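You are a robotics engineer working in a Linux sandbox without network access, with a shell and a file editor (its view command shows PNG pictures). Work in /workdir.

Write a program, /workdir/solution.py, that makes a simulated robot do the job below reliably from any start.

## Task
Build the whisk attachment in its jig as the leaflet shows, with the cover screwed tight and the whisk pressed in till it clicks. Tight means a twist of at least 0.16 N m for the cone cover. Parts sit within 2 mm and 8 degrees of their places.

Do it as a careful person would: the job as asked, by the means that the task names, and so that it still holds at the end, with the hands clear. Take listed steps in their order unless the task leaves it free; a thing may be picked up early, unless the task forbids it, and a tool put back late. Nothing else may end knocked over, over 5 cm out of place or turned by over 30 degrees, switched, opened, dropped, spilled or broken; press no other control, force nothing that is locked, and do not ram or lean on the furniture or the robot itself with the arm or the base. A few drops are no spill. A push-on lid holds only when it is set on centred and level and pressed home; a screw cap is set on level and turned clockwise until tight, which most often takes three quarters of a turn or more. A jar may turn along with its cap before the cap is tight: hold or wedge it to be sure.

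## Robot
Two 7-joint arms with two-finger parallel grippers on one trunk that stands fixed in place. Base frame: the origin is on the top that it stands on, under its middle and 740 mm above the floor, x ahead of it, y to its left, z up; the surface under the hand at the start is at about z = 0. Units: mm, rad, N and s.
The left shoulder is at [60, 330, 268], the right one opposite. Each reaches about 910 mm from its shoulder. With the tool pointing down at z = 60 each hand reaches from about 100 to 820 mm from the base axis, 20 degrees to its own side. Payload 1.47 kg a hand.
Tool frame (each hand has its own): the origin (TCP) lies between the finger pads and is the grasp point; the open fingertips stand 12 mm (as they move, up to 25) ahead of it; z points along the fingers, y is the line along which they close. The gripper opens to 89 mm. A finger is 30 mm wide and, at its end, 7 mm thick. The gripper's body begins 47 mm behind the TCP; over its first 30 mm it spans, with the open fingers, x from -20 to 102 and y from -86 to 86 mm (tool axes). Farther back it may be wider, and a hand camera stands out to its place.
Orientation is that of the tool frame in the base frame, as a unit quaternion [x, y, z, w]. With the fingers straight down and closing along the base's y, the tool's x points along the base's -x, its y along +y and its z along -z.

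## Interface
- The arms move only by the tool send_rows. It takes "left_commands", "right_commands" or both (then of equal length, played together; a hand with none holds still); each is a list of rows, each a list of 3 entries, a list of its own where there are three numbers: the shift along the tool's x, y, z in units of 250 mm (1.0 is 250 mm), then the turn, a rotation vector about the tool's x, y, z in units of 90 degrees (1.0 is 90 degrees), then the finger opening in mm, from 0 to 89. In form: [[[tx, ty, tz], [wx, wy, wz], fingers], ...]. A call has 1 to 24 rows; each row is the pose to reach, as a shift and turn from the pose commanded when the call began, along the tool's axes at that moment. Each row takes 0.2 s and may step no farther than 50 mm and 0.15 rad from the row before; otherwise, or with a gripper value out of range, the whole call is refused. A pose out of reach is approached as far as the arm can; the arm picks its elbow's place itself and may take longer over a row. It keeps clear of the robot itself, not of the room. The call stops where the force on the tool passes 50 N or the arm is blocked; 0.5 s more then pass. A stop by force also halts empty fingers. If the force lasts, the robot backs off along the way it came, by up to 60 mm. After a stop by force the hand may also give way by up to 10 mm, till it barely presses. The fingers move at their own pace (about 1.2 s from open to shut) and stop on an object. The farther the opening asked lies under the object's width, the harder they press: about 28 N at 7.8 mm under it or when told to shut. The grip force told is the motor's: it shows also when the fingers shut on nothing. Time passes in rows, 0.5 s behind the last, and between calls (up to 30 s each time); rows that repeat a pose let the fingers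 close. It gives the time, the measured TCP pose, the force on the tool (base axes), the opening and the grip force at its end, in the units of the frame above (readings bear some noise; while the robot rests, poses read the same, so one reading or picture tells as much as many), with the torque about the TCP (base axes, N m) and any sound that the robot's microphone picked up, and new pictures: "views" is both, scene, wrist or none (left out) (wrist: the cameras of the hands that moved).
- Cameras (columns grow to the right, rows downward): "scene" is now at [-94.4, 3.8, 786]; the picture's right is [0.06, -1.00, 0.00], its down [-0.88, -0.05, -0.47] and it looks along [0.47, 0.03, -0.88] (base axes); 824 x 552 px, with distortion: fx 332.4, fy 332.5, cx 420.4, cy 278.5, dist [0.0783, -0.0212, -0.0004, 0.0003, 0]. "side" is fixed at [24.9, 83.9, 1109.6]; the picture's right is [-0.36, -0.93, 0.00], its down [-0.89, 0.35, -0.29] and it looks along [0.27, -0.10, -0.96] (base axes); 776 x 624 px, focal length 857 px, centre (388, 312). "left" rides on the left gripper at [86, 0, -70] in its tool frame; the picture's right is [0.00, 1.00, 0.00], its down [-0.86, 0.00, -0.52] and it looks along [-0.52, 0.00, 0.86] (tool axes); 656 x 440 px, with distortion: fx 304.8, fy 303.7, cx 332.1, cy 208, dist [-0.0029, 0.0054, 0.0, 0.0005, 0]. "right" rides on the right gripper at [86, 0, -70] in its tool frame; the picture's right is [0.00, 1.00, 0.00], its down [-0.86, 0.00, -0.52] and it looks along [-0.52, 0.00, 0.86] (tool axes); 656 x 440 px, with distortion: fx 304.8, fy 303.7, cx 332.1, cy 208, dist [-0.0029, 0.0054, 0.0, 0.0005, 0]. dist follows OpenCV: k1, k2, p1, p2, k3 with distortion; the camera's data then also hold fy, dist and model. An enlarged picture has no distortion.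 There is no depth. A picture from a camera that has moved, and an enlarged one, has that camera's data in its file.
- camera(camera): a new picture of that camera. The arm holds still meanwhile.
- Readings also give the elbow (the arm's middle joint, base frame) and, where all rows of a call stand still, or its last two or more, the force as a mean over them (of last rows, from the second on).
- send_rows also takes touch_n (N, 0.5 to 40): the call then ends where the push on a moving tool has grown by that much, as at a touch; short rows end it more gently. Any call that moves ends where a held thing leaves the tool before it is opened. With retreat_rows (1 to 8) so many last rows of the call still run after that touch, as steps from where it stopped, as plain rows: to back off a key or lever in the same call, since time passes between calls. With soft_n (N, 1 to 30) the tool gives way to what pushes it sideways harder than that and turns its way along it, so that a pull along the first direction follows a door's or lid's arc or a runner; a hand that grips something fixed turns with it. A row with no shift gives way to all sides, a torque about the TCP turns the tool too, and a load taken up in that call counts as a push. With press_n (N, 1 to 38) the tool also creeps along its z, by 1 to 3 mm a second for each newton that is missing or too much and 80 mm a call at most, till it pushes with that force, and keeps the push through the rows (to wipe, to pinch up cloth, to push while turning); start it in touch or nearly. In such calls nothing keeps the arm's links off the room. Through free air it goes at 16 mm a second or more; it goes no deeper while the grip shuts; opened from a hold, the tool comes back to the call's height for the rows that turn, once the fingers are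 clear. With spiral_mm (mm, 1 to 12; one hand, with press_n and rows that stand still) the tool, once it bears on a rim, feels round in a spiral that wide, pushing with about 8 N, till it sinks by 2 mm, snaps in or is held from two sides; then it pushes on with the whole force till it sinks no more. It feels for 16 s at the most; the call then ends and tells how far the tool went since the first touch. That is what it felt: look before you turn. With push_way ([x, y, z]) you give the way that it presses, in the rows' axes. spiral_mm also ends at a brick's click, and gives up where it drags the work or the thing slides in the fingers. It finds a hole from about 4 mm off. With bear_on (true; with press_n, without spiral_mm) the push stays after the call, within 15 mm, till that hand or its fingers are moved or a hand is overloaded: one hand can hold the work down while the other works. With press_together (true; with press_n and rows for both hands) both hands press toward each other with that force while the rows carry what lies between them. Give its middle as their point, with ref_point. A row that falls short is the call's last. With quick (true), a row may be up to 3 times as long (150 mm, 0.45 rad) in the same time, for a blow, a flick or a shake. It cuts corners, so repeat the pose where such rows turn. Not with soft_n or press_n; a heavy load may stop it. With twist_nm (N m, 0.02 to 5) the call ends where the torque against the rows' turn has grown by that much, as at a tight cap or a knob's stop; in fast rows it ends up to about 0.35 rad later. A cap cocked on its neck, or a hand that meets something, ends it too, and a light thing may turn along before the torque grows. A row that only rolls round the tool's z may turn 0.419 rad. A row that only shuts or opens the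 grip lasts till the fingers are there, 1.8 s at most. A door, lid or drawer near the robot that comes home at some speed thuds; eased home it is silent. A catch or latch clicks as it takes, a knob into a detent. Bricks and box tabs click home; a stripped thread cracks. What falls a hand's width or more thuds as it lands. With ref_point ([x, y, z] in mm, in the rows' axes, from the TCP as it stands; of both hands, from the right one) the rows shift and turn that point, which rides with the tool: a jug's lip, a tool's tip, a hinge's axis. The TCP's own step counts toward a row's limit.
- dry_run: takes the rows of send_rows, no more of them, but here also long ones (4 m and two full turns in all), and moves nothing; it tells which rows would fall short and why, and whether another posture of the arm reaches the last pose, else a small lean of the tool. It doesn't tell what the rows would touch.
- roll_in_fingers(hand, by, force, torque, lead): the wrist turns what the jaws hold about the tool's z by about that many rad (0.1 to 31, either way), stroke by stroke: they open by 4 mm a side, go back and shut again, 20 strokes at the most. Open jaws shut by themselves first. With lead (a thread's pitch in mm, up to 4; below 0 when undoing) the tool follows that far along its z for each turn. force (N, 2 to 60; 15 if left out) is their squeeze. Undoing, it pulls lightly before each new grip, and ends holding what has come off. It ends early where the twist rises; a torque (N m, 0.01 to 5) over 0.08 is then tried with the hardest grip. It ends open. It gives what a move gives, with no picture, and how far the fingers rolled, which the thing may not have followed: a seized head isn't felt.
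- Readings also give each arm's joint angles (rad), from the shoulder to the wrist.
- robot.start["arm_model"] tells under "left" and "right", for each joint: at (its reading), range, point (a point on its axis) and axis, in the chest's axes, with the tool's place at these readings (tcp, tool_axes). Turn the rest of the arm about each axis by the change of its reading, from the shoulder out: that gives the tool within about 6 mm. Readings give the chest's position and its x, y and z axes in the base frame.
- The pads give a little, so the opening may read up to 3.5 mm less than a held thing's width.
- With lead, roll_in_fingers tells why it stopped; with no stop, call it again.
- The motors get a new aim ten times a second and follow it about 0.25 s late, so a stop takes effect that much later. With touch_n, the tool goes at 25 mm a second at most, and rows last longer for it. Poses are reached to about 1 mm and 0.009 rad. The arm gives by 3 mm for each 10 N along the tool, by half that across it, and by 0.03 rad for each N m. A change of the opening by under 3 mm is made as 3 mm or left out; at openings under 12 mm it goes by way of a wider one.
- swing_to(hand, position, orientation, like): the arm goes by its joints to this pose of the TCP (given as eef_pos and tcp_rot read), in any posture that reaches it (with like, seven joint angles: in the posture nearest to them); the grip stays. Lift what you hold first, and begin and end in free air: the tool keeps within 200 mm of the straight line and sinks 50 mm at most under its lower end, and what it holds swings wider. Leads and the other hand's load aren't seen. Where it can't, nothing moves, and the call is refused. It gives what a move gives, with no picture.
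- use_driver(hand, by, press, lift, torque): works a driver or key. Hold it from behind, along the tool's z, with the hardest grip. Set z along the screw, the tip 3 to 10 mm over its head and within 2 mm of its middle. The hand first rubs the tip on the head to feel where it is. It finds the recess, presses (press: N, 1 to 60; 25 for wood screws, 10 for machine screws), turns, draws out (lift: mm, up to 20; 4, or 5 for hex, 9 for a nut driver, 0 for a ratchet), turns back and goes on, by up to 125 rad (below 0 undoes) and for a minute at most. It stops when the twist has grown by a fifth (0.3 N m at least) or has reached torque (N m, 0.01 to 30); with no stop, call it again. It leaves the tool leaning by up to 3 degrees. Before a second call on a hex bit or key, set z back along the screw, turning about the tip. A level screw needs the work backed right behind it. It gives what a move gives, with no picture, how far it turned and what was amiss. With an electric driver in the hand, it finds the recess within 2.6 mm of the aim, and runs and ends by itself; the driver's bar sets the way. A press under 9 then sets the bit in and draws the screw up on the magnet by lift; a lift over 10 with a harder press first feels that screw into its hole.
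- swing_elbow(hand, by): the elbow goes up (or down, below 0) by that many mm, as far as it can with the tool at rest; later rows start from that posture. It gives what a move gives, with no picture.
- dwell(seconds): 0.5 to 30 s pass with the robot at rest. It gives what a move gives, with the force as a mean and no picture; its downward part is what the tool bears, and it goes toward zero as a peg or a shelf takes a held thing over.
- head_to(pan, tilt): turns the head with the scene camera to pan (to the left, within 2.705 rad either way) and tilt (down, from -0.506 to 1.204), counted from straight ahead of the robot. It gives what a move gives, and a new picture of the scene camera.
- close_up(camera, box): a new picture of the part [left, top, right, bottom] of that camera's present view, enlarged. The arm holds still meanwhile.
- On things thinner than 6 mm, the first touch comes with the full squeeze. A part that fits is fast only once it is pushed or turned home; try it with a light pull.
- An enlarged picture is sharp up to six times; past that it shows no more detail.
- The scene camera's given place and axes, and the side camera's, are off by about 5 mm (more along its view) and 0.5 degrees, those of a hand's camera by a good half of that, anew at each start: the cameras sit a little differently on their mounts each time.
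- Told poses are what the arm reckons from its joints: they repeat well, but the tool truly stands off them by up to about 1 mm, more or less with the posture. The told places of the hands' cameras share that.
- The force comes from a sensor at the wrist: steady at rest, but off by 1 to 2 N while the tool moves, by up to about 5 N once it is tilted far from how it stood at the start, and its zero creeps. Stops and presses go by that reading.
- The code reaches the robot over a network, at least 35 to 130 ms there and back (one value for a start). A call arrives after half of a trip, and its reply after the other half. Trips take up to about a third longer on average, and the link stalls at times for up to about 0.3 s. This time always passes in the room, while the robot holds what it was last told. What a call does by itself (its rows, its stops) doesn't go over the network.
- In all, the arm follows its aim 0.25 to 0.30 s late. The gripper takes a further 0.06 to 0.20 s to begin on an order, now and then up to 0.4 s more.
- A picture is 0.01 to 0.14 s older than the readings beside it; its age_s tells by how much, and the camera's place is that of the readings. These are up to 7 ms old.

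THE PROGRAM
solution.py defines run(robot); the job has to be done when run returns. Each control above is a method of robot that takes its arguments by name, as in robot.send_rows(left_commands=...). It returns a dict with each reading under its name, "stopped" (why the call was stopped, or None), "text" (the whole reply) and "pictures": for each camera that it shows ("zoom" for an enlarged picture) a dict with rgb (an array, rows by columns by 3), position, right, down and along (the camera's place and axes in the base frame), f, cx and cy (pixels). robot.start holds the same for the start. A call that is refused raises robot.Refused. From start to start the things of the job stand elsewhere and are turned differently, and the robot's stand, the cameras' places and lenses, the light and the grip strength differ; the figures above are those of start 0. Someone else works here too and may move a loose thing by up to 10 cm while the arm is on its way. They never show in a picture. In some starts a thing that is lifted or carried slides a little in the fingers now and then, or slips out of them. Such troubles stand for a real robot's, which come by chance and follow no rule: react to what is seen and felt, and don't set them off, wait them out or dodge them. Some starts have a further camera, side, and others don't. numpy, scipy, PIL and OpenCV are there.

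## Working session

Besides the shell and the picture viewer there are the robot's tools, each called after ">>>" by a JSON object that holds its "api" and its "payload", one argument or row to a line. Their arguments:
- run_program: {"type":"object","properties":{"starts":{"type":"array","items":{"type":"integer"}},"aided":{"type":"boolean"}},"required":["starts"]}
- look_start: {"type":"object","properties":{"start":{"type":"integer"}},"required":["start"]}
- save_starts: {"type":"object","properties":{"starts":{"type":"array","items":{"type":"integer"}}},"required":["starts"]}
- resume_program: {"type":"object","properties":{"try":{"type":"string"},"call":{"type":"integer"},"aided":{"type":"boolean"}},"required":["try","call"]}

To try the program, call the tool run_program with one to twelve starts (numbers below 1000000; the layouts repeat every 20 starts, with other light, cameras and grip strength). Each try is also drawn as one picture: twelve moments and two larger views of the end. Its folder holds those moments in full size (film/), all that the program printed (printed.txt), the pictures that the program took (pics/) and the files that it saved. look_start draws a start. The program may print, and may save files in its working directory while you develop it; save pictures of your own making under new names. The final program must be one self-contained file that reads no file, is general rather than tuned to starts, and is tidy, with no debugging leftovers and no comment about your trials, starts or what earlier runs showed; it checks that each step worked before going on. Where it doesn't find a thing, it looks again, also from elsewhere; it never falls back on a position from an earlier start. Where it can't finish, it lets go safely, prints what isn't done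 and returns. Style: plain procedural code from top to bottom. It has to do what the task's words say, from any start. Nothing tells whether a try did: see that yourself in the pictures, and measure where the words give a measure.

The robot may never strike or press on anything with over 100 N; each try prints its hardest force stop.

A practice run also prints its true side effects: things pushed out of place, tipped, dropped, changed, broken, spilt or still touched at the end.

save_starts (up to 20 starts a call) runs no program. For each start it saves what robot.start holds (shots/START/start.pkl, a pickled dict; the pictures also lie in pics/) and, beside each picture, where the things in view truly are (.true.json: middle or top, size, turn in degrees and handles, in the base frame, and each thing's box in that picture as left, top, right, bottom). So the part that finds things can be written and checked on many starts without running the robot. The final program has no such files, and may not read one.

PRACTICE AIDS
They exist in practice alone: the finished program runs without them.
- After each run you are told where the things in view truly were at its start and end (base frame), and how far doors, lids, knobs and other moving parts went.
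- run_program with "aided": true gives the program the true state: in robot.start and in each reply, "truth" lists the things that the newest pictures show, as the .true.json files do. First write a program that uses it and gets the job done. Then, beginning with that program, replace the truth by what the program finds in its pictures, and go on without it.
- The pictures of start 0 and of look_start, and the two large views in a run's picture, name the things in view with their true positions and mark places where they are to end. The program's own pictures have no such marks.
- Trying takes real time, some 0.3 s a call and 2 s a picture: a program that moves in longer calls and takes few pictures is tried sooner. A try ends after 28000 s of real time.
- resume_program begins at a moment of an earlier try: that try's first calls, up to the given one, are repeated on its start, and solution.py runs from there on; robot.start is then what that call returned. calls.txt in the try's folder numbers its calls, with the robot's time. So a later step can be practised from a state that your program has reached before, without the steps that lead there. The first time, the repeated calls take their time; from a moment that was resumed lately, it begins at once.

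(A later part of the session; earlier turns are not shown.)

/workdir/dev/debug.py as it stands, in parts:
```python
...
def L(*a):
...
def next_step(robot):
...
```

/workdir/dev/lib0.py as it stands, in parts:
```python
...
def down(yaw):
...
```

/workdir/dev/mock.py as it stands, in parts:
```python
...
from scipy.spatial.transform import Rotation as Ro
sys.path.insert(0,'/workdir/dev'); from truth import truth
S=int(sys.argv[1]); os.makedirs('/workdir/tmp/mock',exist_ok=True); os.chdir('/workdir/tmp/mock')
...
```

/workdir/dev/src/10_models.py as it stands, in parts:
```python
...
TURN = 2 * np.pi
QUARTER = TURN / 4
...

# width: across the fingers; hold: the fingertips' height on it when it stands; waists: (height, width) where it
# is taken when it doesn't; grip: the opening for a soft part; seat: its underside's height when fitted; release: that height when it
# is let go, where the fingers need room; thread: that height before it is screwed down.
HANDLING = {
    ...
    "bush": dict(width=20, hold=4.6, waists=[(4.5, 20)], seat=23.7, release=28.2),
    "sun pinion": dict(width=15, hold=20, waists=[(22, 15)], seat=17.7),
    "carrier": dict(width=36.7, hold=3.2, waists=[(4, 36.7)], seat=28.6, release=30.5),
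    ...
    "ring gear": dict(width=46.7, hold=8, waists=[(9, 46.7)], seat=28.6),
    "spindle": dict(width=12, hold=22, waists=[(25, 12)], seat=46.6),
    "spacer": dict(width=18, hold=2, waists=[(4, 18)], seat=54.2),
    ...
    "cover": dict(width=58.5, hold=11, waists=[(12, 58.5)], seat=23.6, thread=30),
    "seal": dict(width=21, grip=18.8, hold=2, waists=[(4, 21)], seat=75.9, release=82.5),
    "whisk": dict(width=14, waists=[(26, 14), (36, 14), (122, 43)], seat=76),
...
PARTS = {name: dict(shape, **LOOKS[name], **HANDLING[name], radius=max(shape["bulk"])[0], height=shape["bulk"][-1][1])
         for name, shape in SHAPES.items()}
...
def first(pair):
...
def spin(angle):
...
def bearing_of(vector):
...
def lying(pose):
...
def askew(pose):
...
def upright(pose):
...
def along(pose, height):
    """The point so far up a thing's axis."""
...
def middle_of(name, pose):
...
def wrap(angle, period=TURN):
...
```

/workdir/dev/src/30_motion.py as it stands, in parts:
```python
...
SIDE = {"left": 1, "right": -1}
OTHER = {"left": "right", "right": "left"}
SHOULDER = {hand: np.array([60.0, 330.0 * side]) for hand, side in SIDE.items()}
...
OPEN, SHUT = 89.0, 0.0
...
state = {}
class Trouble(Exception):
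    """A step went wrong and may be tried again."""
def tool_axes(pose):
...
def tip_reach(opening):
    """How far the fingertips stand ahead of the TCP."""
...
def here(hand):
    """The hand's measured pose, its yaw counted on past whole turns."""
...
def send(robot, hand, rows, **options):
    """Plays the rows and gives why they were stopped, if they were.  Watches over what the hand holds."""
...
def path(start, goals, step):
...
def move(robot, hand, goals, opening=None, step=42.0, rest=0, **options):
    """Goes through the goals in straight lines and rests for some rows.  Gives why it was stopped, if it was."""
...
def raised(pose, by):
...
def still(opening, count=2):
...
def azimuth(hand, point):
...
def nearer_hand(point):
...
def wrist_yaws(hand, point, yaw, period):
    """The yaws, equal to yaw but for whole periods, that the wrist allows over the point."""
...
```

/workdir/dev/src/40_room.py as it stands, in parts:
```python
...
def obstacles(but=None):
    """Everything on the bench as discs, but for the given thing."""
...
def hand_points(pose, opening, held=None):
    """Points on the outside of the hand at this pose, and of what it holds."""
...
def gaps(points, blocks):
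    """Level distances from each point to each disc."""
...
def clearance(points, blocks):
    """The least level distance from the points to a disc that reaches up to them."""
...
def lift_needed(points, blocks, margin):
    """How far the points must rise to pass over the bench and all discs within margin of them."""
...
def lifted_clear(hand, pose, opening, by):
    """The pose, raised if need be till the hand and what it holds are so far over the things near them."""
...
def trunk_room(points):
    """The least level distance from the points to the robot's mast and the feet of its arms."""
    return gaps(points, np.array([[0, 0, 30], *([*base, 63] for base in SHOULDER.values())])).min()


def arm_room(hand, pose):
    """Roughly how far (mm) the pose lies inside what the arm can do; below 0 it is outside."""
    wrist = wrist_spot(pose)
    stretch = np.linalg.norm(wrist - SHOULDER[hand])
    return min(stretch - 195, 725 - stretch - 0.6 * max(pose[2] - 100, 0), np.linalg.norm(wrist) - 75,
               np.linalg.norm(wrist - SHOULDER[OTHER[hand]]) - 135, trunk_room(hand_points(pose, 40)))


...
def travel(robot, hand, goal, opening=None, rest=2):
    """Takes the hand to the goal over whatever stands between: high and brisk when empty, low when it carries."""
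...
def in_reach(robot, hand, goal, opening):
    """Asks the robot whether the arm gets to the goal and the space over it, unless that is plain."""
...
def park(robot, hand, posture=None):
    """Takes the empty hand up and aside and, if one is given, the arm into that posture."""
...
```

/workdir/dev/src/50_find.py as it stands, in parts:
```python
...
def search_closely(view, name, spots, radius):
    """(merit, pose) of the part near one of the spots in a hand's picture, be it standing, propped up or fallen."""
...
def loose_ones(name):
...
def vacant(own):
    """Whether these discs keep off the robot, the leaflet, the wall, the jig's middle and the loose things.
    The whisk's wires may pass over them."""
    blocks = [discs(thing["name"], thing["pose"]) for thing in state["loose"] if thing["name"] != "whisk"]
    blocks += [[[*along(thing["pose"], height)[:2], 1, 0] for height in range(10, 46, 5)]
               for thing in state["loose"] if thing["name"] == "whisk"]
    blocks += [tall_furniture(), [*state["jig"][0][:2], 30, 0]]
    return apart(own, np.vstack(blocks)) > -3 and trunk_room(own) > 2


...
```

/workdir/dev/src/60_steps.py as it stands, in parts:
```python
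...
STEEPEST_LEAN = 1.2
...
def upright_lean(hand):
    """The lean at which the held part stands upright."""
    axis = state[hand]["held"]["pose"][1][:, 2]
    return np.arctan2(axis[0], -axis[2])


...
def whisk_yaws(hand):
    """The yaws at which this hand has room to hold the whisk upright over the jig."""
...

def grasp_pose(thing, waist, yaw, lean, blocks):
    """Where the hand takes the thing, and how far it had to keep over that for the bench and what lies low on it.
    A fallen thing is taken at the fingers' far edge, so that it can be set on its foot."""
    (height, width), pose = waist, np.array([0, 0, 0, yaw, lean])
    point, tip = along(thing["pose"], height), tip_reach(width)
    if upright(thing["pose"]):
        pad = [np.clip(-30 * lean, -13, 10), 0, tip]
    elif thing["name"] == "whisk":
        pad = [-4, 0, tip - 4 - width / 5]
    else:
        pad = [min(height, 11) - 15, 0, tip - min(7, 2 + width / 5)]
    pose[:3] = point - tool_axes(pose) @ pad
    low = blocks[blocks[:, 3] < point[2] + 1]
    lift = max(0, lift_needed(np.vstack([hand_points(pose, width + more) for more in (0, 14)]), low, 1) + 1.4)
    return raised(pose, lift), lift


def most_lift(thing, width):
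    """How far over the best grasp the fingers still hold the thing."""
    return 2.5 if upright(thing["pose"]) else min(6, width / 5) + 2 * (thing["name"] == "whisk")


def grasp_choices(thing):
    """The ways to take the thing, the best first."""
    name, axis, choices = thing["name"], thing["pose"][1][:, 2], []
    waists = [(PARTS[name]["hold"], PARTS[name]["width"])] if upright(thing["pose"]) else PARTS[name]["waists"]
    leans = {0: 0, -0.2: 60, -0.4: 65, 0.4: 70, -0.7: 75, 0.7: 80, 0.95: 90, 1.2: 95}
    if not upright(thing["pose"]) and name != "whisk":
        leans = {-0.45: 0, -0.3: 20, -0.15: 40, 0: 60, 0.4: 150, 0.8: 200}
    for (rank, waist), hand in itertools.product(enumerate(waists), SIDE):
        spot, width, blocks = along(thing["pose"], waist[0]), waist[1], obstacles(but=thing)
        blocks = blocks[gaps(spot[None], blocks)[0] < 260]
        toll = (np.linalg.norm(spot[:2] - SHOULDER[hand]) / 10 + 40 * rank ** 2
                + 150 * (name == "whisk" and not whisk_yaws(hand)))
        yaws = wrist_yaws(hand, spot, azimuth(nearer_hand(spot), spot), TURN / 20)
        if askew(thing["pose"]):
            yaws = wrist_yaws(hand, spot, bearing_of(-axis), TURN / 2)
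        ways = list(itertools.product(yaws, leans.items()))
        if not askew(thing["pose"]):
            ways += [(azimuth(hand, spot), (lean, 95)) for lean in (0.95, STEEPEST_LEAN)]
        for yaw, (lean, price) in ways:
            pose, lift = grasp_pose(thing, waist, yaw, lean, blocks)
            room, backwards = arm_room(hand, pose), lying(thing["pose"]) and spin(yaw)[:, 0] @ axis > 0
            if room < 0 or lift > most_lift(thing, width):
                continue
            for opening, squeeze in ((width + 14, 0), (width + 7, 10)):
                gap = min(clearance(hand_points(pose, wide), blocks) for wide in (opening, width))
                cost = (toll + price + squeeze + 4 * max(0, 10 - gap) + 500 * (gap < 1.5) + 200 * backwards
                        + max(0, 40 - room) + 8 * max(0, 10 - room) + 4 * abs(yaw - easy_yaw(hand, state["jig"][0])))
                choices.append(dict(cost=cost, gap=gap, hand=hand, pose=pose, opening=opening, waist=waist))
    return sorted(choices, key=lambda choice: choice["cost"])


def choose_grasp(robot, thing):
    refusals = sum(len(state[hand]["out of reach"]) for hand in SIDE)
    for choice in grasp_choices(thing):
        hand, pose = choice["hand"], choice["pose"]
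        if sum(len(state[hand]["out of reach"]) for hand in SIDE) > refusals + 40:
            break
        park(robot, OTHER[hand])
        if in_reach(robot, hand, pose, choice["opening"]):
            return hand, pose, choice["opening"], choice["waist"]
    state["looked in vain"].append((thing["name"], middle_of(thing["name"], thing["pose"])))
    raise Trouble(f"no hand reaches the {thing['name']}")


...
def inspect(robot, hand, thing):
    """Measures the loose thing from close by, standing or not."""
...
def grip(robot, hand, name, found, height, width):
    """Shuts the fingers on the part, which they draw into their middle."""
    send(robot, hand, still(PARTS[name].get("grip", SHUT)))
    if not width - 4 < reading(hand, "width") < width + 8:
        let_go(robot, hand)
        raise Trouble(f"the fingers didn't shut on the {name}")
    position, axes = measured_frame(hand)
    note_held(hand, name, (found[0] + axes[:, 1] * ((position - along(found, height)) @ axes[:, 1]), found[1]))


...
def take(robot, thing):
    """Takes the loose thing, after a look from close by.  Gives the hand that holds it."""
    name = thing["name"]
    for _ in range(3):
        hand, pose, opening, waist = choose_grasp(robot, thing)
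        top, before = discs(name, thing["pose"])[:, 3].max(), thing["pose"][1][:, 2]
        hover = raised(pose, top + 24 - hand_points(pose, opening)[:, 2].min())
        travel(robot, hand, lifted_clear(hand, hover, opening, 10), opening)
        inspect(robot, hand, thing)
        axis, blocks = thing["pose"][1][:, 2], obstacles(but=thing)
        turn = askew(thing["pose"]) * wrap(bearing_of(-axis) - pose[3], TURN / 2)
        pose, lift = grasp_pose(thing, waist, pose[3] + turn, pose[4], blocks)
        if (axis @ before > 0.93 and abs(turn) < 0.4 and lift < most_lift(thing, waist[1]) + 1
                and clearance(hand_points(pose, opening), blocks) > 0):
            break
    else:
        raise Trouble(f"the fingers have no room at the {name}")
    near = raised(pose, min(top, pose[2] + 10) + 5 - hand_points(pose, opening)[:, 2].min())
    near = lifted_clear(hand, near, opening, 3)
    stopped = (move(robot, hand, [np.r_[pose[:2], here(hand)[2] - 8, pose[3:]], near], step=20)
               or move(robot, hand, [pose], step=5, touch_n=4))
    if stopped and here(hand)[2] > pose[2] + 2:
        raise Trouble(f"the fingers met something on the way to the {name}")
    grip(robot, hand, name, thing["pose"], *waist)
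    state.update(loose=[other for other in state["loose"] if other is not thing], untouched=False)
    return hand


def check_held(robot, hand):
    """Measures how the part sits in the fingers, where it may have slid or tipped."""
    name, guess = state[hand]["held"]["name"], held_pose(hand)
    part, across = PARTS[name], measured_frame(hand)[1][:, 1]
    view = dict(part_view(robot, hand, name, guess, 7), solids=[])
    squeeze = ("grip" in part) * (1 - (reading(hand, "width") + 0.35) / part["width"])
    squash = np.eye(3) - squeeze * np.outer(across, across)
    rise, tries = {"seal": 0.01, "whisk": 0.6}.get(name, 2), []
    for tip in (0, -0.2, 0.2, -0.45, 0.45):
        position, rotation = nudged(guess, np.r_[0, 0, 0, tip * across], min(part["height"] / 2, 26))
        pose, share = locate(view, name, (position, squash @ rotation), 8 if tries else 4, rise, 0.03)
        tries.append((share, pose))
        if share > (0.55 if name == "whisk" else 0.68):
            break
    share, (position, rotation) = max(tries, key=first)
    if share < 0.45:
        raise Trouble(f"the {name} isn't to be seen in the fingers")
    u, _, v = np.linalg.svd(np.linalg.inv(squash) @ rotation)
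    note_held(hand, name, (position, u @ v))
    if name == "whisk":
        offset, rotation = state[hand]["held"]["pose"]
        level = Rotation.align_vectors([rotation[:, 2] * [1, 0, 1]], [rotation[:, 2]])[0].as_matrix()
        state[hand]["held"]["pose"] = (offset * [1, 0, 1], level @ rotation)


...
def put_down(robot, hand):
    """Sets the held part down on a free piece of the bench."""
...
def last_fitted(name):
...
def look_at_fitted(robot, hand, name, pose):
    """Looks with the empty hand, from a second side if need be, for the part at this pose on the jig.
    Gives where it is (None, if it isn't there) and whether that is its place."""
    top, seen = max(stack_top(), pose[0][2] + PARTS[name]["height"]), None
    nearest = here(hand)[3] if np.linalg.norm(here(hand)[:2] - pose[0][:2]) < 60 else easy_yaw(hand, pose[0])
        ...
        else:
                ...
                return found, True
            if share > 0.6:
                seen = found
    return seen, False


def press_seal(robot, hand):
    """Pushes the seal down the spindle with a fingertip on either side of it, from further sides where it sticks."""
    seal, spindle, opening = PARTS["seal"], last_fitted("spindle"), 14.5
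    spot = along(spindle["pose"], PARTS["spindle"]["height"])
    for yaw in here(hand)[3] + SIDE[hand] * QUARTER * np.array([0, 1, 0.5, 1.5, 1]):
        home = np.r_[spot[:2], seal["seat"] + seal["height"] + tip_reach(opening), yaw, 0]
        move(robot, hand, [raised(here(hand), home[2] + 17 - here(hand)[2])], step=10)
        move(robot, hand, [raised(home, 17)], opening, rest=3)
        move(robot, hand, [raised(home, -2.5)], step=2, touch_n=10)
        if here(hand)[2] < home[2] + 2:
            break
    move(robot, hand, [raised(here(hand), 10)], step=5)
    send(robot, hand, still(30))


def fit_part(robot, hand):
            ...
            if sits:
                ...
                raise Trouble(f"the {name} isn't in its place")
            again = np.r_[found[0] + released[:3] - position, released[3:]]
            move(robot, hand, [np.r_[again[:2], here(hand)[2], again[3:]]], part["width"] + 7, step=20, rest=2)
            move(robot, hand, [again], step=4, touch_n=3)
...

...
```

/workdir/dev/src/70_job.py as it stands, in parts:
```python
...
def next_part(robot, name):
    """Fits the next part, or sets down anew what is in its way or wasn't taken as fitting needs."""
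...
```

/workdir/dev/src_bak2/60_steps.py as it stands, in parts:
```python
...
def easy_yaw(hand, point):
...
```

```bash
cd /workdir; export OMP_NUM_THREADS=1; cat > tmp/e.py <<'E'
import sys; sys.path.insert(0,'/workdir/dev'); from ed import *
ed('10_models.py', 'grip=18.8, ', 'squeeze=2.2, ',
'''# width: across the fingers; hold: the fingertips' height on it when it stands; waists: (height, width) where it
# is taken when it doesn't; grip: the opening for a soft part; seat: its underside's height when fitted; release: that height when it
# is let go, where the fingers need room; thread: that height before it is screwed down.''',
'''# width: across the fingers; hold: the fingertips' height on it when it stands; waists: (height, width) where it is
# taken when it doesn't; squeeze: how far a soft part is pressed; seat: its underside's height when fitted; release:
# that height when it is let go, where the fingers need room; thread: that height before it is screwed down.''')
ed('40_room.py', '''    """The least level distance from the points to the robot's mast and the feet of its arms."""
    return gaps(points, np.array([[0, 0, 30], *([*base, 63] for base in SHOULDER.values())])).min()''',
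'''    """The least level distance from the points to the space that the robot keeps round its mast and its arms' feet."""
    return gaps(points, np.array([[0, 0, 30], *([*base, 73] for base in SHOULDER.values())])).min()''',
'trunk_room(hand_points(pose, 40)))', 'trunk_room(hand_points(pose, 20)))')
ed('50_find.py', 'and trunk_room(own) > 2', 'and trunk_room(own) > -7')
fn('60_steps.py', 'grasp_pose', '''
def holds_on(thing):
    """The ways to have the thing between the fingers: (price, hold).  A hold gives the height on the thing, its width
    there, how far that point lies from the middle of the fingertips' edge (along the tool's x) and behind it, the
    fingers' turn from closing across it, their lean, and how far they may stay short."""
    name, part, found = thing["name"], PARTS[thing["name"]], []
    leans = {0: 0, -0.2: 60, -0.4: 65, 0.4: 70, -0.7: 75, 0.7: 80, 0.95: 90, STEEPEST_LEAN: 95}
    if upright(thing["pose"]):
        for lean, price in leans.items():
            edges = {np.clip(-30 * lean, -13, 10): 0, -9: 20} if lean < -0.3 else {np.clip(-30 * lean, -13, 10): 0}
            found += [(price + more, dict(height=part["hold"], width=part["width"], edge=edge, depth=0, turn=0,
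                                          lean=lean, play=2.5)) for edge, more in edges.items()]
        return found
    if name == "whisk":
        return [(price + 40 * rank ** 2, dict(height=height, width=width, edge=-4, depth=4 + width / 5, turn=0,
                                              lean=lean, play=min(6, width / 5) + 2))
                for rank, (height, width) in enumerate(part["waists"]) for lean, price in leans.items()]
    (height, width), = part["waists"]
    places = [(0, height, width, min(height, 11) - 15, 0), (230, height, width, 11, 0)]
    places += [(260, part["height"] / 2, part["height"], -10, QUARTER)] * (abs(thing["pose"][1][2, 2]) < 0.25)
    leans = {-0.45: 0, -0.3: 20, -0.15: 40, 0: 60, 0.4: 150, 0.8: 200}
    return [(price + more, dict(height=height, width=width, edge=edge, depth=min(7, 2 + width / 5), turn=turn,
                                lean=lean, play=min(6, width / 5)))
            for more, height, width, edge, turn in places for lean, price in leans.items()]


def grasp_pose(thing, hold, yaw, blocks):
    """Where the hand takes the thing, and how far it had to keep over that for the bench and what lies low on it."""
    pose, point = np.array([0, 0, 0, yaw, hold["lean"]]), along(thing["pose"], hold["height"])
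    pose[:3] = point - tool_axes(pose) @ [hold["edge"], 0, tip_reach(hold["width"]) - hold["depth"]]
    points = np.vstack([hand_points(pose, hold["width"] + more) for more in (0, 14)])
    lift = max(0, lift_needed(points, blocks[blocks[:, 3] < point[2] + 1], 1) + 1.4)
    return raised(pose, lift), lift
''')
fn('60_steps.py', 'most_lift', '')
fn('60_steps.py', 'grasp_choices', '''
def grasp_choices(thing):
    """The ways to take the thing, the best first."""
    axis, middle, choices = thing["pose"][1][:, 2], middle_of(thing["name"], thing["pose"]), []
    blocks = obstacles(but=thing)
    blocks = blocks[gaps(middle[None], blocks)[0] < 290]
    for hand in SIDE:
        toll = np.linalg.norm(middle[:2] - SHOULDER[hand]) / 10 + 150 * (thing["name"] == "whisk" and not whisk_yaws(hand))
        for price, hold in holds_on(thing):
            if askew(thing["pose"]):
                yaws = wrist_yaws(hand, middle, bearing_of(-axis) + hold["turn"], TURN / 2)
            else:
                yaws = wrist_yaws(hand, middle, azimuth(nearer_hand(middle), middle), TURN / 20)
            for yaw in yaws:
                pose, lift = grasp_pose(thing, hold, yaw, blocks)
                room, backwards = arm_room(hand, pose), lying(thing["pose"]) and spin(yaw)[:, 0] @ axis > 0.5
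                if room < 0 or lift > hold["play"]:
                    continue
                cost = (toll + price + 200 * backwards + max(0, 40 - room) + 8 * max(0, 10 - room)
                        + 4 * abs(yaw - easy_yaw(hand, state["jig"][0])))
                for opening, more in ((hold["width"] + 14, 0), (hold["width"] + 7, 10)):
                    gap = min(clearance(hand_points(pose, wide), blocks) for wide in (opening, hold["width"]))
                    choices.append(dict(cost=cost + more + 4 * max(0, 10 - gap) + 500 * (gap < 1.5), gap=gap, hand=hand,
                                        pose=pose, opening=opening, hold=hold))
    return sorted(choices, key=lambda choice: choice["cost"])
''')
ed('60_steps.py', 'return hand, pose, choice["opening"], choice["waist"]', 'return hand, pose, choice["opening"], choice["hold"]',
'''    send(robot, hand, still(PARTS[name].get("grip", SHUT)))''', '''    send(robot, hand, still(width - PARTS[name]["squeeze"] if "squeeze" in PARTS[name] else SHUT))''',
'hand, pose, opening, waist = choose_grasp', 'hand, pose, opening, hold = choose_grasp',
'''wrap(bearing_of(-axis) - pose[3], TURN / 2)
        pose, lift = grasp_pose(thing, waist, pose[3] + turn, pose[4], blocks)
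        if (axis @ before > 0.93 and abs(turn) < 0.4 and lift < most_lift(thing, waist[1]) + 1''',
'''wrap(bearing_of(-axis) + hold["turn"] - pose[3], TURN / 2)
        pose, lift = grasp_pose(thing, hold, pose[3] + turn, blocks)
        if (axis @ before > 0.93 and abs(turn) < 0.4 and lift < hold["play"] + 1''',
'grip(robot, hand, name, thing["pose"], *waist)', 'grip(robot, hand, name, thing["pose"], hold["height"], hold["width"])',
'("grip" in part) *', '("squeeze" in part) *')
E
python tmp/e.py; grep -n "def most_lift\|most_lift" dev/src/*; cat dev/mock.py
```

```text
# kinematic mock: perfect moves, blank pictures, fits return their guess. usage: mock.py START
import sys,os,pickle,numpy as np,json
from scipy.spatial.transform import Rotation as Ro
sys.path.insert(0,'/workdir/dev'); from truth import truth
S=int(sys.argv[1]); os.makedirs('/workdir/tmp/mock',exist_ok=True); os.chdir('/workdir/tmp/mock')
g={'__name__':'sol'}; exec(compile(open('/workdir/solution.py').read(),'/workdir/solution.py','exec'),g)
class R:
    class Refused(Exception): pass
    def __init__(s):
        s.start=pickle.load(open(f'/workdir/shots/{S}/start.pkl','rb')); s.start['truth']=truth(S); s.r=dict(s.start); s.r['text']=''
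    def rep(s,dt=0.1): s.r['time_s']=round(s.r['time_s']+dt,1); return dict(s.r)
    def send_rows(s,**k):
        h='left' if 'left_commands' in k else 'right'; rows=k[h+'_commands']; assert 1<=len(rows)<=24
        p,q=np.zeros(3),Ro.identity()
        for t,w,f in rows:
            t=np.array(t)*250; w=Ro.from_rotvec(np.array(w)*np.pi/2); d=(q.inv()*w).as_rotvec()
            assert np.linalg.norm(t-p)<=50,('step',t-p); assert np.linalg.norm(d)<=0.15 or (np.linalg.norm(d[:2])<1e-6 and abs(d[2])<=.419),('turn',d); assert 0<=f<=89; p,q=t,w
        A=Ro.from_quat(s.r[h+'_tcp_rot']); s.r[h+'_eef_pos']=np.round(s.r[h+'_eef_pos']+A.apply(p),1).tolist(); s.r[h+'_tcp_rot']=(A*q).as_quat().tolist()
        if f>0: s.r[h+'_width']=round(f,1)
        elif g['state'][h]['opening']>0: s.r[h+'_width']=round(g['PARTS'][g['_last'][0]]['width'] if g['state'][h]['opening']<40 or g['_last'][0]!='whisk' else 43,1)
        return s.rep(len(rows)*.2+.5)
    def swing_to(s,hand,position,orientation,like): s.r[hand+'_joint angles']=like; s.r[hand+'_eef_pos']=position; s.r[hand+'_tcp_rot']=orientation; return s.rep(2)
    def dry_run(s,**k): return dict(text='ok')
    def close_up(s,camera,box): return dict(s.rep(),pictures=dict(zoom=dict(s.start['pictures'][camera],rgb=np.zeros((44,66,3),np.uint8))))
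    def __getattr__(s,k): return lambda **kw: s.rep()
g['_last']=['cover']
def same(view,name,pose,*a,**k):
    g['_last'][0]=name
    if name!='jig': g['seen_edges'](view,name,pose)
    return pose,1.0
g['locate']=g['fit']=same
def cal(robot,hand,jig): g['state'][hand]['jig']=jig
g['calibrate']=cal
if os.path.exists('/workdir/dev/mock_extra.py'): exec(open('/workdir/dev/mock_extra.py').read())
g['run'](R())
```

```bash
cd /workdir; export OMP_NUM_THREADS=1; cat > tmp/e.py <<'E'
import sys; sys.path.insert(0,'/workdir/dev'); from ed import *
ed('10_models.py', 'waists=[(22, 15)]', 'waists=[(22, 15), (10, 15)]', 'waists=[(25, 12)]', 'waists=[(28, 12)]')
fn('60_steps.py', 'holds_on', '''
def holds_on(thing):
    """The ways to have the thing between the fingers, each with its price.  A hold gives a height on the thing and
    its width there, how far that point lies from the middle of the fingertips' end (edge: along the tool's x; depth:
    behind it), the fingers' turn from closing across the thing, their lean, and how far they may stay short (play).
    A fallen thing is best taken at the fingers' far edge, so that it can be set on its foot."""
    part, holds = PARTS[thing["name"]], []
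    leans = {0: 0, -0.2: 60, -0.4: 65, 0.4: 70, -0.7: 75, 0.7: 80, 0.95: 90, STEEPEST_LEAN: 95}
    if upright(thing["pose"]):
        edges = [(lean, np.clip(-30 * lean, -13, 10), price) for lean, price in leans.items()]
        return [dict(height=part["hold"], width=part["width"], edge=edge, depth=0, turn=0, lean=lean, play=2.5,
                     price=price) for lean, edge, price in edges + [(-0.5, -9, 100), (-0.7, -9, 110)]]
    for rank, (height, width) in enumerate(part["waists"]):
        holds.append(dict(height=height, width=width, turn=0, price=40 * rank ** 2, play=min(6, width / 5),
                          edge=min(height, 11) - 15, depth=min(7, 2 + width / 5)))
    if thing["name"] == "whisk":
        holds = [dict(hold, depth=4 + hold["width"] / 5, play=hold["play"] + 2) for hold in holds]
    else:
        leans = {-0.45: 0, -0.3: 20, -0.15: 40, 0: 60, 0.4: 150, 0.8: 200}
        if abs(thing["pose"][1][2, 2]) < 0.25:
            holds.append(dict(holds[0], height=part["height"] / 2, width=part["height"], edge=-10, turn=QUARTER,
                              price=260))
    return [dict(hold, lean=lean, price=hold["price"] + price) for hold in holds for lean, price in leans.items()]
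''')
ed('60_steps.py', 'for price, hold in holds_on(thing):', 'for hold in holds_on(thing):',
'''        toll = np.linalg.norm(middle[:2] - SHOULDER[hand]) / 10 + 150 * (thing["name"] == "whisk" and not whisk_yaws(hand))
''', '''        toll = (np.linalg.norm(middle[:2] - SHOULDER[hand]) / 10
                + 150 * (thing["name"] == "whisk" and not whisk_yaws(hand)))
''', '(toll + price + 200', '(toll + hold["price"] + 200',
'''    """The lean at which the held part stands upright."""
    axis = state[hand]["held"]["pose"][1][:, 2]
    return np.arctan2(axis[0], -axis[2])''', '''    """The lean at which the held part stands upright.  One that is held by its ends counts as taken from its far end."""
    axis = state[hand]["held"]["pose"][1][:, 2]
    return np.arctan2(axis[0], -axis[2]) if abs(axis[1]) < 0.7 else -QUARTER''')
fn('60_steps.py', 'press_seal', '''
def press_seal(robot, hand):
    """Pushes the seal down the spindle with a fingertip on either side of it."""
    seal, spindle, opening = PARTS["seal"], last_fitted("spindle"), 14.5
    spot = along(spindle["pose"], PARTS["spindle"]["height"])
    home = np.r_[spot[:2], seal["seat"] + seal["height"] + tip_reach(opening), here(hand)[3], 0]
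    move(robot, hand, [raised(here(hand), home[2] + 17 - here(hand)[2])], step=10)
    move(robot, hand, [raised(home, 17)], opening, rest=3)
    move(robot, hand, [raised(home, -2.5)], step=2, touch_n=10)
    move(robot, hand, [raised(here(hand), 10)], step=5)
    send(robot, hand, still(30))
''')
ed('60_steps.py', '''            if share > 0.6:
                seen = found
    return seen, False''', '''            if share > 0.6:
                seen = found
        if seen is None and name != "cup":
            merit, found = search_closely(view, name, [pose[0]], 10)
            seen = found if merit > 0.5 and upright(found) else None
    return seen, False''',
'''            again = np.r_[found[0] + released[:3] - position, released[3:]]
''', '''            again = released + np.r_[middle_of(name, found) - middle_of(name, (position, rotation)), 0, 0]
''')
E
python tmp/e.py; cat > tmp/a.py <<'E'
import sys,glob,pickle,time
import numpy as np
def load(d):
    g={}; exec(''.join(open(f).read() for f in sorted(glob.glob(f'/workdir/dev/{d}/*.py'))),g); return g
A,B=load('src_bak5'),load('src')
for S in range(20):
    for g in (A,B): g['state'].clear(); g['state'].update(pickle.load(open(f'/workdir/tmp/surv{S}.pkl','rb')))
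    for k,t in enumerate(A['state']['loose']):
        out=[]
        for g in (A,B):
            t0=time.time(); c=g['grasp_choices'](g['state']['loose'][k]); dt=time.time()-t0
            out.append((c[0]['hand'][0],np.round(c[0]['pose'],2).tolist(),round(c[0]['cost']),round(c[0]['gap'])) if c else None)
        if not out[0] or not out[1] or out[0][0]!=out[1][0] or np.abs(np.array(out[0][1])-out[1][1]).max()>0.1: print(S,t['name'],t['pose'][0].round(),*out,round(dt,1),flush=True)
E
python tmp/a.py
```

```text
0 cover [237. 317.   0.] ('r', [236.62, 316.84, 32.37, -1.02, 0.0], 69, 98) ('r', [236.62, 316.84, 32.37, -1.65, 0.0], 73, 75) 0.1
1 spindle [148. 176.  -0.] ('r', [147.7, 175.86, 47.01, -0.11, 0.0], 53, 99) ('r', [147.7, 175.86, 47.01, 0.52, 0.0], 57, 99) 0.4
2 cup [202. 218.   0.] ('r', [202.0, 217.86, 37.83, 0.27, 0.0], 60, 68) ('r', [202.0, 217.86, 37.83, 0.59, 0.0], 62, 66) 0.3
3 bearing [ 140. -264.    0.] ('r', [154.94, -252.25, 24.5, 0.69, 1.2], 116, 58) ('r', [157.9, -257.31, 24.5, 0.37, 1.2], 131, 57) 0.1
4 cover [253. 335.   0.] ('r', [253.18, 334.93, 32.39, -0.6, 0.0], 78, 99) ('r', [253.18, 334.93, 32.39, -0.92, 0.0], 78, 99) 0.2
6 planet [ 127. -235.   -0.] ('r', [131.83, -227.65, 31.19, -2.18, -0.7], 96, 60) ('r', [127.25, -234.18, 32.57, -2.18, -0.4], 104, 63) 0.2
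7 sun pinion [  83. -257.   -0.] ('r', [89.14, -239.59, 41.24, 1.26, 1.2], 166, 99) None 0.1
13 bearing [ 101. -153.   -0.] ('l', [101.18, -152.83, 27.15, 0.4, 0.0], 49, 99) ('l', [101.18, -152.83, 27.15, 0.09, 0.0], 50, 99) 0.2
14 cup [185. 245.   0.] ('r', [184.7, 244.79, 37.64, 0.34, 0.0], 86, 56) ('l', [184.54, 245.24, 39.76, 1.91, -0.4], 86, 54) 0.4
15 carrier [195. 256.   0.] ('r', [195.16, 255.71, 27.64, -1.45, 0.0], 84, 72) ('l', [195.28, 255.45, 29.71, 2.01, -0.4], 87, 70) 0.1
16 bearing [ 231. -311.    0.] ('l', [231.16, -310.61, 27.17, 1.06, 0.0], 71, 46) ('l', [231.16, -310.61, 27.17, 2.31, 0.0], 77, 52) 0.2
17 cup [120. 219.   0.] ('l', [123.05, 212.58, 38.95, 2.06, -0.7], 95, 41) ('l', [119.61, 218.99, 39.91, 2.06, -0.4], 98, 51) 0.2
17 sun pinion [ 115. -169.   -0.] ('l', [115.12, -168.7, 45.18, 0.3, 0.0], 55, 21) ('l', [115.12, -168.7, 45.18, -0.96, 0.0], 60, 21) 0.6
```

```bash
cd /workdir; export OMP_NUM_THREADS=1; cat > tmp/e.py <<'E'
import sys; sys.path.insert(0,'/workdir/dev'); from ed import *
fn('60_steps.py', 'choose_grasp', '''
def best_grasp(robot, thing):
    """The best way to take the thing that the robot says it can reach, if there is one."""
    refusals = sum(len(state[hand]["out of reach"]) for hand in SIDE)
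    for choice in grasp_choices(thing):
        if sum(len(state[hand]["out of reach"]) for hand in SIDE) > refusals + 25:
            break
        park(robot, OTHER[choice["hand"]])
        if in_reach(robot, choice["hand"], choice["pose"], choice["opening"]):
            return choice
    return None


def choose_grasp(robot, thing):
    """How to take the thing.  Where no way seems open, it is first measured from where an arm has room."""
    spot = middle_of(thing["name"], thing["pose"])
    choice, hand = best_grasp(robot, thing), nearer_hand(spot)
    if choice is None:
        poses = [lifted_clear(hand, np.r_[(spot + spin(yaw) @ [back, 0, 0])[:2], 150, yaw, 0], OPEN, 30)
                 for back in (50, -50, -140) for yaw in wrist_yaws(hand, spot, 0, TURN / 12)]
        park(robot, OTHER[hand])
        travel(robot, hand, max(poses, key=lambda pose: min(arm_room(hand, pose), 25) - pose[2] / 10), OPEN, rest=3)
        inspect(robot, hand, thing)
        choice = best_grasp(robot, thing)
    if choice is None:
        state["looked in vain"].append((thing["name"], spot))
        raise Trouble(f"no hand reaches the {thing['name']}")
    return choice["hand"], choice["pose"], choice["opening"], choice["hold"]
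''')
E
python tmp/e.py; cat > dev/x11.py <<'E'

def resumed(robot):
    hand = 'right'; thing = loose_ones("sun pinion")[0]
    state[hand]["out of reach"] = []; state['left']["out of reach"] = []
    move(robot, hand, [here(hand) + [10, 50, 40, 0, 0]])
    L(thing['pose'][0])
    thing['pose'] = (np.array([83, -257, 0.]), thing['pose'][1])
    next_part(robot, "sun pinion")
    next_part(robot, "sun pinion")
E
python dev/build.py dev/x11.py --resume 034_start147 68
```

```text
(no output)
```

>>> {"api": "resume_program", "payload": {
  "try": "034_start147",
  "call": 68
}}

```text
start 147: the program ran to its end; ended at 182 s after 32 calls; force stops 0; side effects: none; picture: runs/040_start147/film.png
truly, at the start (base frame, mm): gearbox cup middle [144.0, 9.0, 12.0], turned -132.0 degrees; wide bush middle [345.0, 181.0, 4.0], turned 10.0 degrees; sun pinion middle [81.0, -252.0, 15.0], turned -54.0 degrees; planet carrier middle [352.0, 411.0, 11.0], turned 175.0 degrees; planet gear middle [223.0, -229.0, 5.0], turned 69.0 degrees; planet gear middle [264.0, -214.0, 5.0], turned -78.0 degrees; planet gear middle [416.0, -76.0, 5.0], turned -66.0 degrees; ring gear middle [407.0, 124.0, 9.0], turned -4.0 degrees; output spindle middle [214.0, 114.0, 20.0], turned 85.0 degrees; spacer middle [233.0, -161.0, 4.0], turned -36.0 degrees; spindle bearing middle [181.0, -277.0, 4.0], turned -35.0 degrees; cone cover middle [297.0, 278.0, 26.0], turned 100.0 degrees; splash seal middle [235.0, -25.0, 4.0], turned -90.0 degrees; balloon whisk middle [343.0, -307.0, 15.0], turned 20.0 degrees; whisk holder middle [400.0, -200.0, 8.0], turned -90.0 degrees; leaflet middle [574.0, 20.0, 133.0], turned -90.0 degrees
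truly, at the end (base frame, mm): gearbox cup middle [330.0, 0.0, 20.0], turned -90.0 degrees; wide bush middle [330.0, 0.0, 28.0], turned 9.0 degrees; sun pinion middle [330.0, 0.0, 32.0], turned 4.0 degrees; planet carrier middle [352.0, 411.0, 11.0], turned 175.0 degrees; planet gear middle [223.0, -229.0, 5.0], turned 69.0 degrees; planet gear middle [264.0, -214.0, 5.0], turned -78.0 degrees; planet gear middle [416.0, -76.0, 5.0], turned -66.0 degrees; ring gear middle [407.0, 124.0, 9.0], turned -4.0 degrees; output spindle middle [214.0, 114.0, 20.0], turned 85.0 degrees; spacer middle [233.0, -161.0, 4.0], turned -36.0 degrees; spindle bearing middle [181.0, -277.0, 4.0], turned -35.0 degrees; cone cover middle [297.0, 278.0, 26.0], turned 100.0 degrees; splash seal middle [235.0, -25.0, 4.0], turned -90.0 degrees; balloon whisk middle [343.0, -307.0, 15.0], turned 20.0 degrees; leaflet middle [574.0, 20.0, 133.0], turned -90.0 degrees; whisk holder middle [400.0, -200.0, 8.0], turned -90.0 degrees
```

```bash
cd /workdir; cat runs/040*/log.txt | cut -c1-260
```

```text
[69] send r 129.9 96.3 -182.8 125.1 y74.1 l68.3 F -0.5 0.2 -0.2 T 0.08 q 3.1 -1.1 -1.7 2.3 -0.5 2.0 -2.3 g 0.0 w 28.9  
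[69] [81.62, -252.39, -0.0]
[69] >> take sun pinion
[70] send r 136.4 162.4 -65.1 138.7 y-10.4 l-0.2 F 0.8 -0.1 0.0 T 0.0 q 2.3 -1.1 -1.1 2.7 -0.9 1.3 -1.0 g 0.0 w 88.8  
[71] send r 140.7 153.0 -135.6 150.3 y-120.1 l0.0 F 0.4 0.3 -0.6 T 0.0 q 1.8 -1.1 -0.6 2.9 -0.6 1.3 0.6 g 0.0 w 88.8  
[72]   srch 1 sun pinion 81.1 -252.8 -0.0 y6.4 t0.0 s 1.29
[73] dry every row is in reach
[74] send r 144.4 87.0 -233.8 82.3 y-105.3 l-28.7 F -0.2 -0.1 0.1 T 0.02 q 1.9 -0.8 -0.8 3.0 -0.5 1.4 0.4 g 0.0 w 28.9  
[75]   srch 2 sun pinion 80.9 -252.6 -0.1 y6.4 t0.1 s 1.14
[76] send r 145.6 85.9 -233.9 63.0 y-105.3 l-28.8 F 0.3 -0.1 0.4 T -0.02 q 2.0 -0.8 -0.9 3.0 -0.5 1.3 0.4 g 0.0 w 28.9  
[77] send r 147.4 86.9 -232.6 38.3 y-105.3 l-28.7 F 0.1 0.0 0.2 T -0.01 q 2.0 -0.6 -0.9 3.1 -0.5 1.1 0.4 g 0.1 w 28.9 touch=4 
[78] send r 149.0 86.9 -232.6 38.3 y-105.3 l-28.7 F 0.1 0.0 0.2 T 0.0 q 2.0 -0.6 -0.9 3.1 -0.5 1.1 0.4 g 28.3 w 12.7  
[78] >> put_down right
[79] send r 150.0 85.8 -232.5 43.9 y-105.3 l-28.7 F 0.0 0.2 -0.3 T 0.01 q 2.0 -0.7 -0.9 3.1 -0.5 1.1 0.4 g 27.9 w 12.7  
[80] dry every row is in reach
[81] send r 155.0 272.4 -108.3 53.5 y-52.5 l-28.7 F 0.3 -0.3 -0.8 T 0.0 q 2.5 -0.1 -1.5 2.6 -0.8 0.9 -0.5 g 28.0 w 12.7  
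[82] send r 157.1 272.3 -107.6 38.0 y-52.7 l-28.7 F 0.1 0.0 1.0 T -0.02 q 2.8 -0.2 -1.8 2.6 -0.9 0.9 -0.4 g 27.6 w 12.7 touch=3 stopped in row 8 (right hand): TOUCH
[83] send r 158.3 272.2 -107.6 38.0 y-52.7 l-28.6 F 0.5 -0.4 -0.2 T -0.01 q 2.8 -0.2 -1.8 2.6 -0.9 0.9 -0.4 g 0.0 w 17.6  
[84] send r 159.1 272.1 -107.6 45.7 y-52.5 l-28.4 F 0.5 -0.4 -0.4 T -0.01 q 2.7 -0.2 -1.7 2.6 -0.8 0.9 -0.5 g 0.1 w 17.6  
[85] send r 160.1 272.1 -107.7 45.6 y-52.6 l-28.4 F 0.5 -0.3 -0.2 T -0.02 q 2.7 -0.2 -1.7 2.6 -0.8 0.9 -0.5 g 0.1 w 22.4  
[85] >> take sun pinion
[86] send r 166.7 285.5 -124.7 78.6 y-29.7 l-0.1 F 0.6 0.5 0.0 T 0.0 q 2.0 -0.9 -1.3 2.7 -1.1 1.1 -1.1 g 0.0 w 28.3  
[87]   srch 3 sun pinion 284.9 -124.1 0.1 y-0.9 t0.1 s 1.53
[88] send r 167.8 285.1 -123.9 58.8 y-29.7 l-0.1 F 0.0 0.3 -0.2 T -0.01 q 2.0 -0.9 -1.4 2.7 -1.1 1.0 -1.1 g 0.0 w 28.3  
[89] send r 169.0 284.9 -124.3 45.3 y-29.7 l-0.2 F 0.8 0.5 -0.3 T 0.0 q 2.1 -0.9 -1.5 2.7 -1.2 1.0 -1.1 g 0.1 w 28.3 touch=4 
[90] send r 170.6 284.9 -124.3 45.3 y-29.2 l-0.2 F 0.9 0.6 -0.5 T 0.0 q 2.1 -0.9 -1.5 2.7 -1.2 1.0 -1.1 g 27.4 w 12.7  
[90] >> line_up right 0
[91] send r 173.0 362.5 -15.7 89.8 y-24.5 l0.0 F 0.2 0.3 -0.4 T 0.0 q 2.6 -0.8 -1.6 2.3 -1.0 1.1 -1.2 g 27.4 w 12.7  
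[92]   fit 4 sun pinion 362.2 -15.5 44.7 y3.8 t0.4 s 0.78
[93]   fit 5 bush 330.0 -0.3 24.2 y-2.1 t0.0 s 0.89
[94] send r 174.8 330.8 -0.4 82.3 y-24.5 l0.2 F 0.3 0.3 -0.4 T 0.0 q 2.6 -0.8 -1.6 2.3 -1.0 1.1 -1.1 g 28.0 w 12.7  
[95] send r 177.0 330.0 0.5 62.7 y-24.5 l-0.0 F 0.0 -0.5 2.8 T 0.0 q 2.6 -0.8 -1.7 2.3 -1.1 1.0 -1.1 g 28.1 w 12.7 touch=7 
[96] send r 178.2 330.0 -0.6 60.8 y-24.5 l-0.0 F 0.2 0.2 0.3 T -0.01 q 2.6 -0.9 -1.7 2.3 -1.1 1.0 -1.1 g 0.1 w 17.2  
[97] send r 179.0 329.8 0.0 69.4 y-24.5 l0.1 F 0.4 0.2 0.2 T -0.01 q 2.6 -0.8 -1.7 2.3 -1.0 1.0 -1.1 g 0.1 w 17.2  
[98] send r 180.0 329.9 -0.1 69.4 y-24.5 l0.1 F 0.5 0.4 0.0 T -0.01 q 2.6 -0.8 -1.7 2.3 -1.0 1.0 -1.1 g 0.1 w 22.4  
[99] send r 181.6 364.7 -14.7 86.3 y-24.4 l0.1 F 0.3 0.1 -0.2 T 0.0 q 2.6 -0.9 -1.7 2.3 -1.0 1.1 -1.2 g 0.1 w 22.4  
[100]   fit 6 sun pinion 329.7 0.1 17.6 y4.0 t0.2 s 0.99
```

```bash
cd /workdir; cat > dev/x10.py <<'E'

def resumed(robot):
    global line_up
    state.setdefault("last had", {}); state.setdefault("untouched", False)
    for h in SIDE: state[h]["out of reach"] = []
    part = PARTS["seal"]; real = line_up; offs = []
    def line_up(robot, hand, turned):
        seated = real(robot, hand, turned)
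        if offs:
            seated[:2] += spin(seated[3])[:2, :2] @ offs.pop()
            move(robot, hand, [np.r_[seated[:2], here(hand)[2], seated[3:]]], rest=2)
        return seated
    for off in ((-2.3, 0), (2.3, 0), (-1.7, 0), (-1.5, 1.5), (0, 2.2)):
        L('OFFSET', *off); offs.append(off)
        for k in range(5):
            if len(state['fitted']) == 13: break
            try: next_step(robot)
            except Trouble: state['surveyed'] = False
        else: return
        found = state['fitted'].pop()['pose']
        hand = min(SIDE, key=lambda hand: np.linalg.norm(here(hand)[:2] - state["jig"][0][:2]))
        pose = np.r_[found[0][:2], part["seat"] + 2 + tip_reach(21), here(hand)[3], 0]
        move(robot, hand, [raised(pose, 25)], 30, rest=2)
        move(robot, hand, [pose], step=4, touch_n=3)
        grip(robot, hand, 'seal', (np.r_[found[0][:2], part["seat"]], found[1]), 2, 21)
        move(robot, hand, [raised(here(hand), 22)], step=3)
        put_down(robot, hand)
E
python dev/build.py dev/x10.py --resume 032_start128 261
```

```text
(no output)
```

>>> {"api": "resume_program", "payload": {
  "try": "032_start128",
  "call": 261
}}

```text
start 128: the program ran to its end; ended at 1006 s after 306 calls; force stops 0; side effects: none; picture: runs/041_start128/film.png
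truly, at the start (base frame, mm): gearbox cup middle [119.0, 112.0, 12.0], turned 118.0 degrees; wide bush middle [255.0, 61.0, 4.0], turned 73.0 degrees; sun pinion middle [468.0, 93.0, 15.0], turned -116.0 degrees; planet carrier middle [252.0, 401.0, 11.0], turned 81.0 degrees; planet gear middle [365.0, -53.0, 5.0], turned 168.0 degrees; planet gear middle [425.0, -59.0, 5.0], turned 98.0 degrees; planet gear middle [235.0, -5.0, 5.0], turned 91.0 degrees; ring gear middle [219.0, 231.0, 9.0], turned 88.0 degrees; output spindle middle [359.0, -157.0, 20.0], turned 48.0 degrees; spacer middle [448.0, -256.0, 4.0], turned -22.0 degrees; spindle bearing middle [302.0, -108.0, 4.0], turned 28.0 degrees; cone cover middle [448.0, 335.0, 26.0], turned 33.0 degrees; splash seal middle [237.0, 168.0, 4.0], turned 34.0 degrees; balloon whisk middle [490.0, -271.0, 16.0], turned 71.0 degrees; whisk holder middle [450.0, -150.0, 8.0], turned -90.0 degrees; leaflet middle [625.0, 123.0, 133.0], turned -90.0 degrees
truly, at the end (base frame, mm): gearbox cup middle [380.0, 50.0, 20.0], turned -89.0 degrees; output spindle middle [380.0, 49.0, 67.0], turned 76.0 degrees; spindle bearing middle [380.0, 49.0, 67.0], turned 31.0 degrees; cone cover middle [380.0, 50.0, 50.0], turned 42.0 degrees; splash seal middle [377.0, 51.0, 86.0], turned 151.0 degrees; balloon whisk middle [484.0, -269.0, 15.0], turned 141.0 degrees; leaflet middle [625.0, 123.0, 133.0], turned -90.0 degrees; whisk holder middle [450.0, -150.0, 8.0], turned -90.0 degrees
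GAVE UP
```

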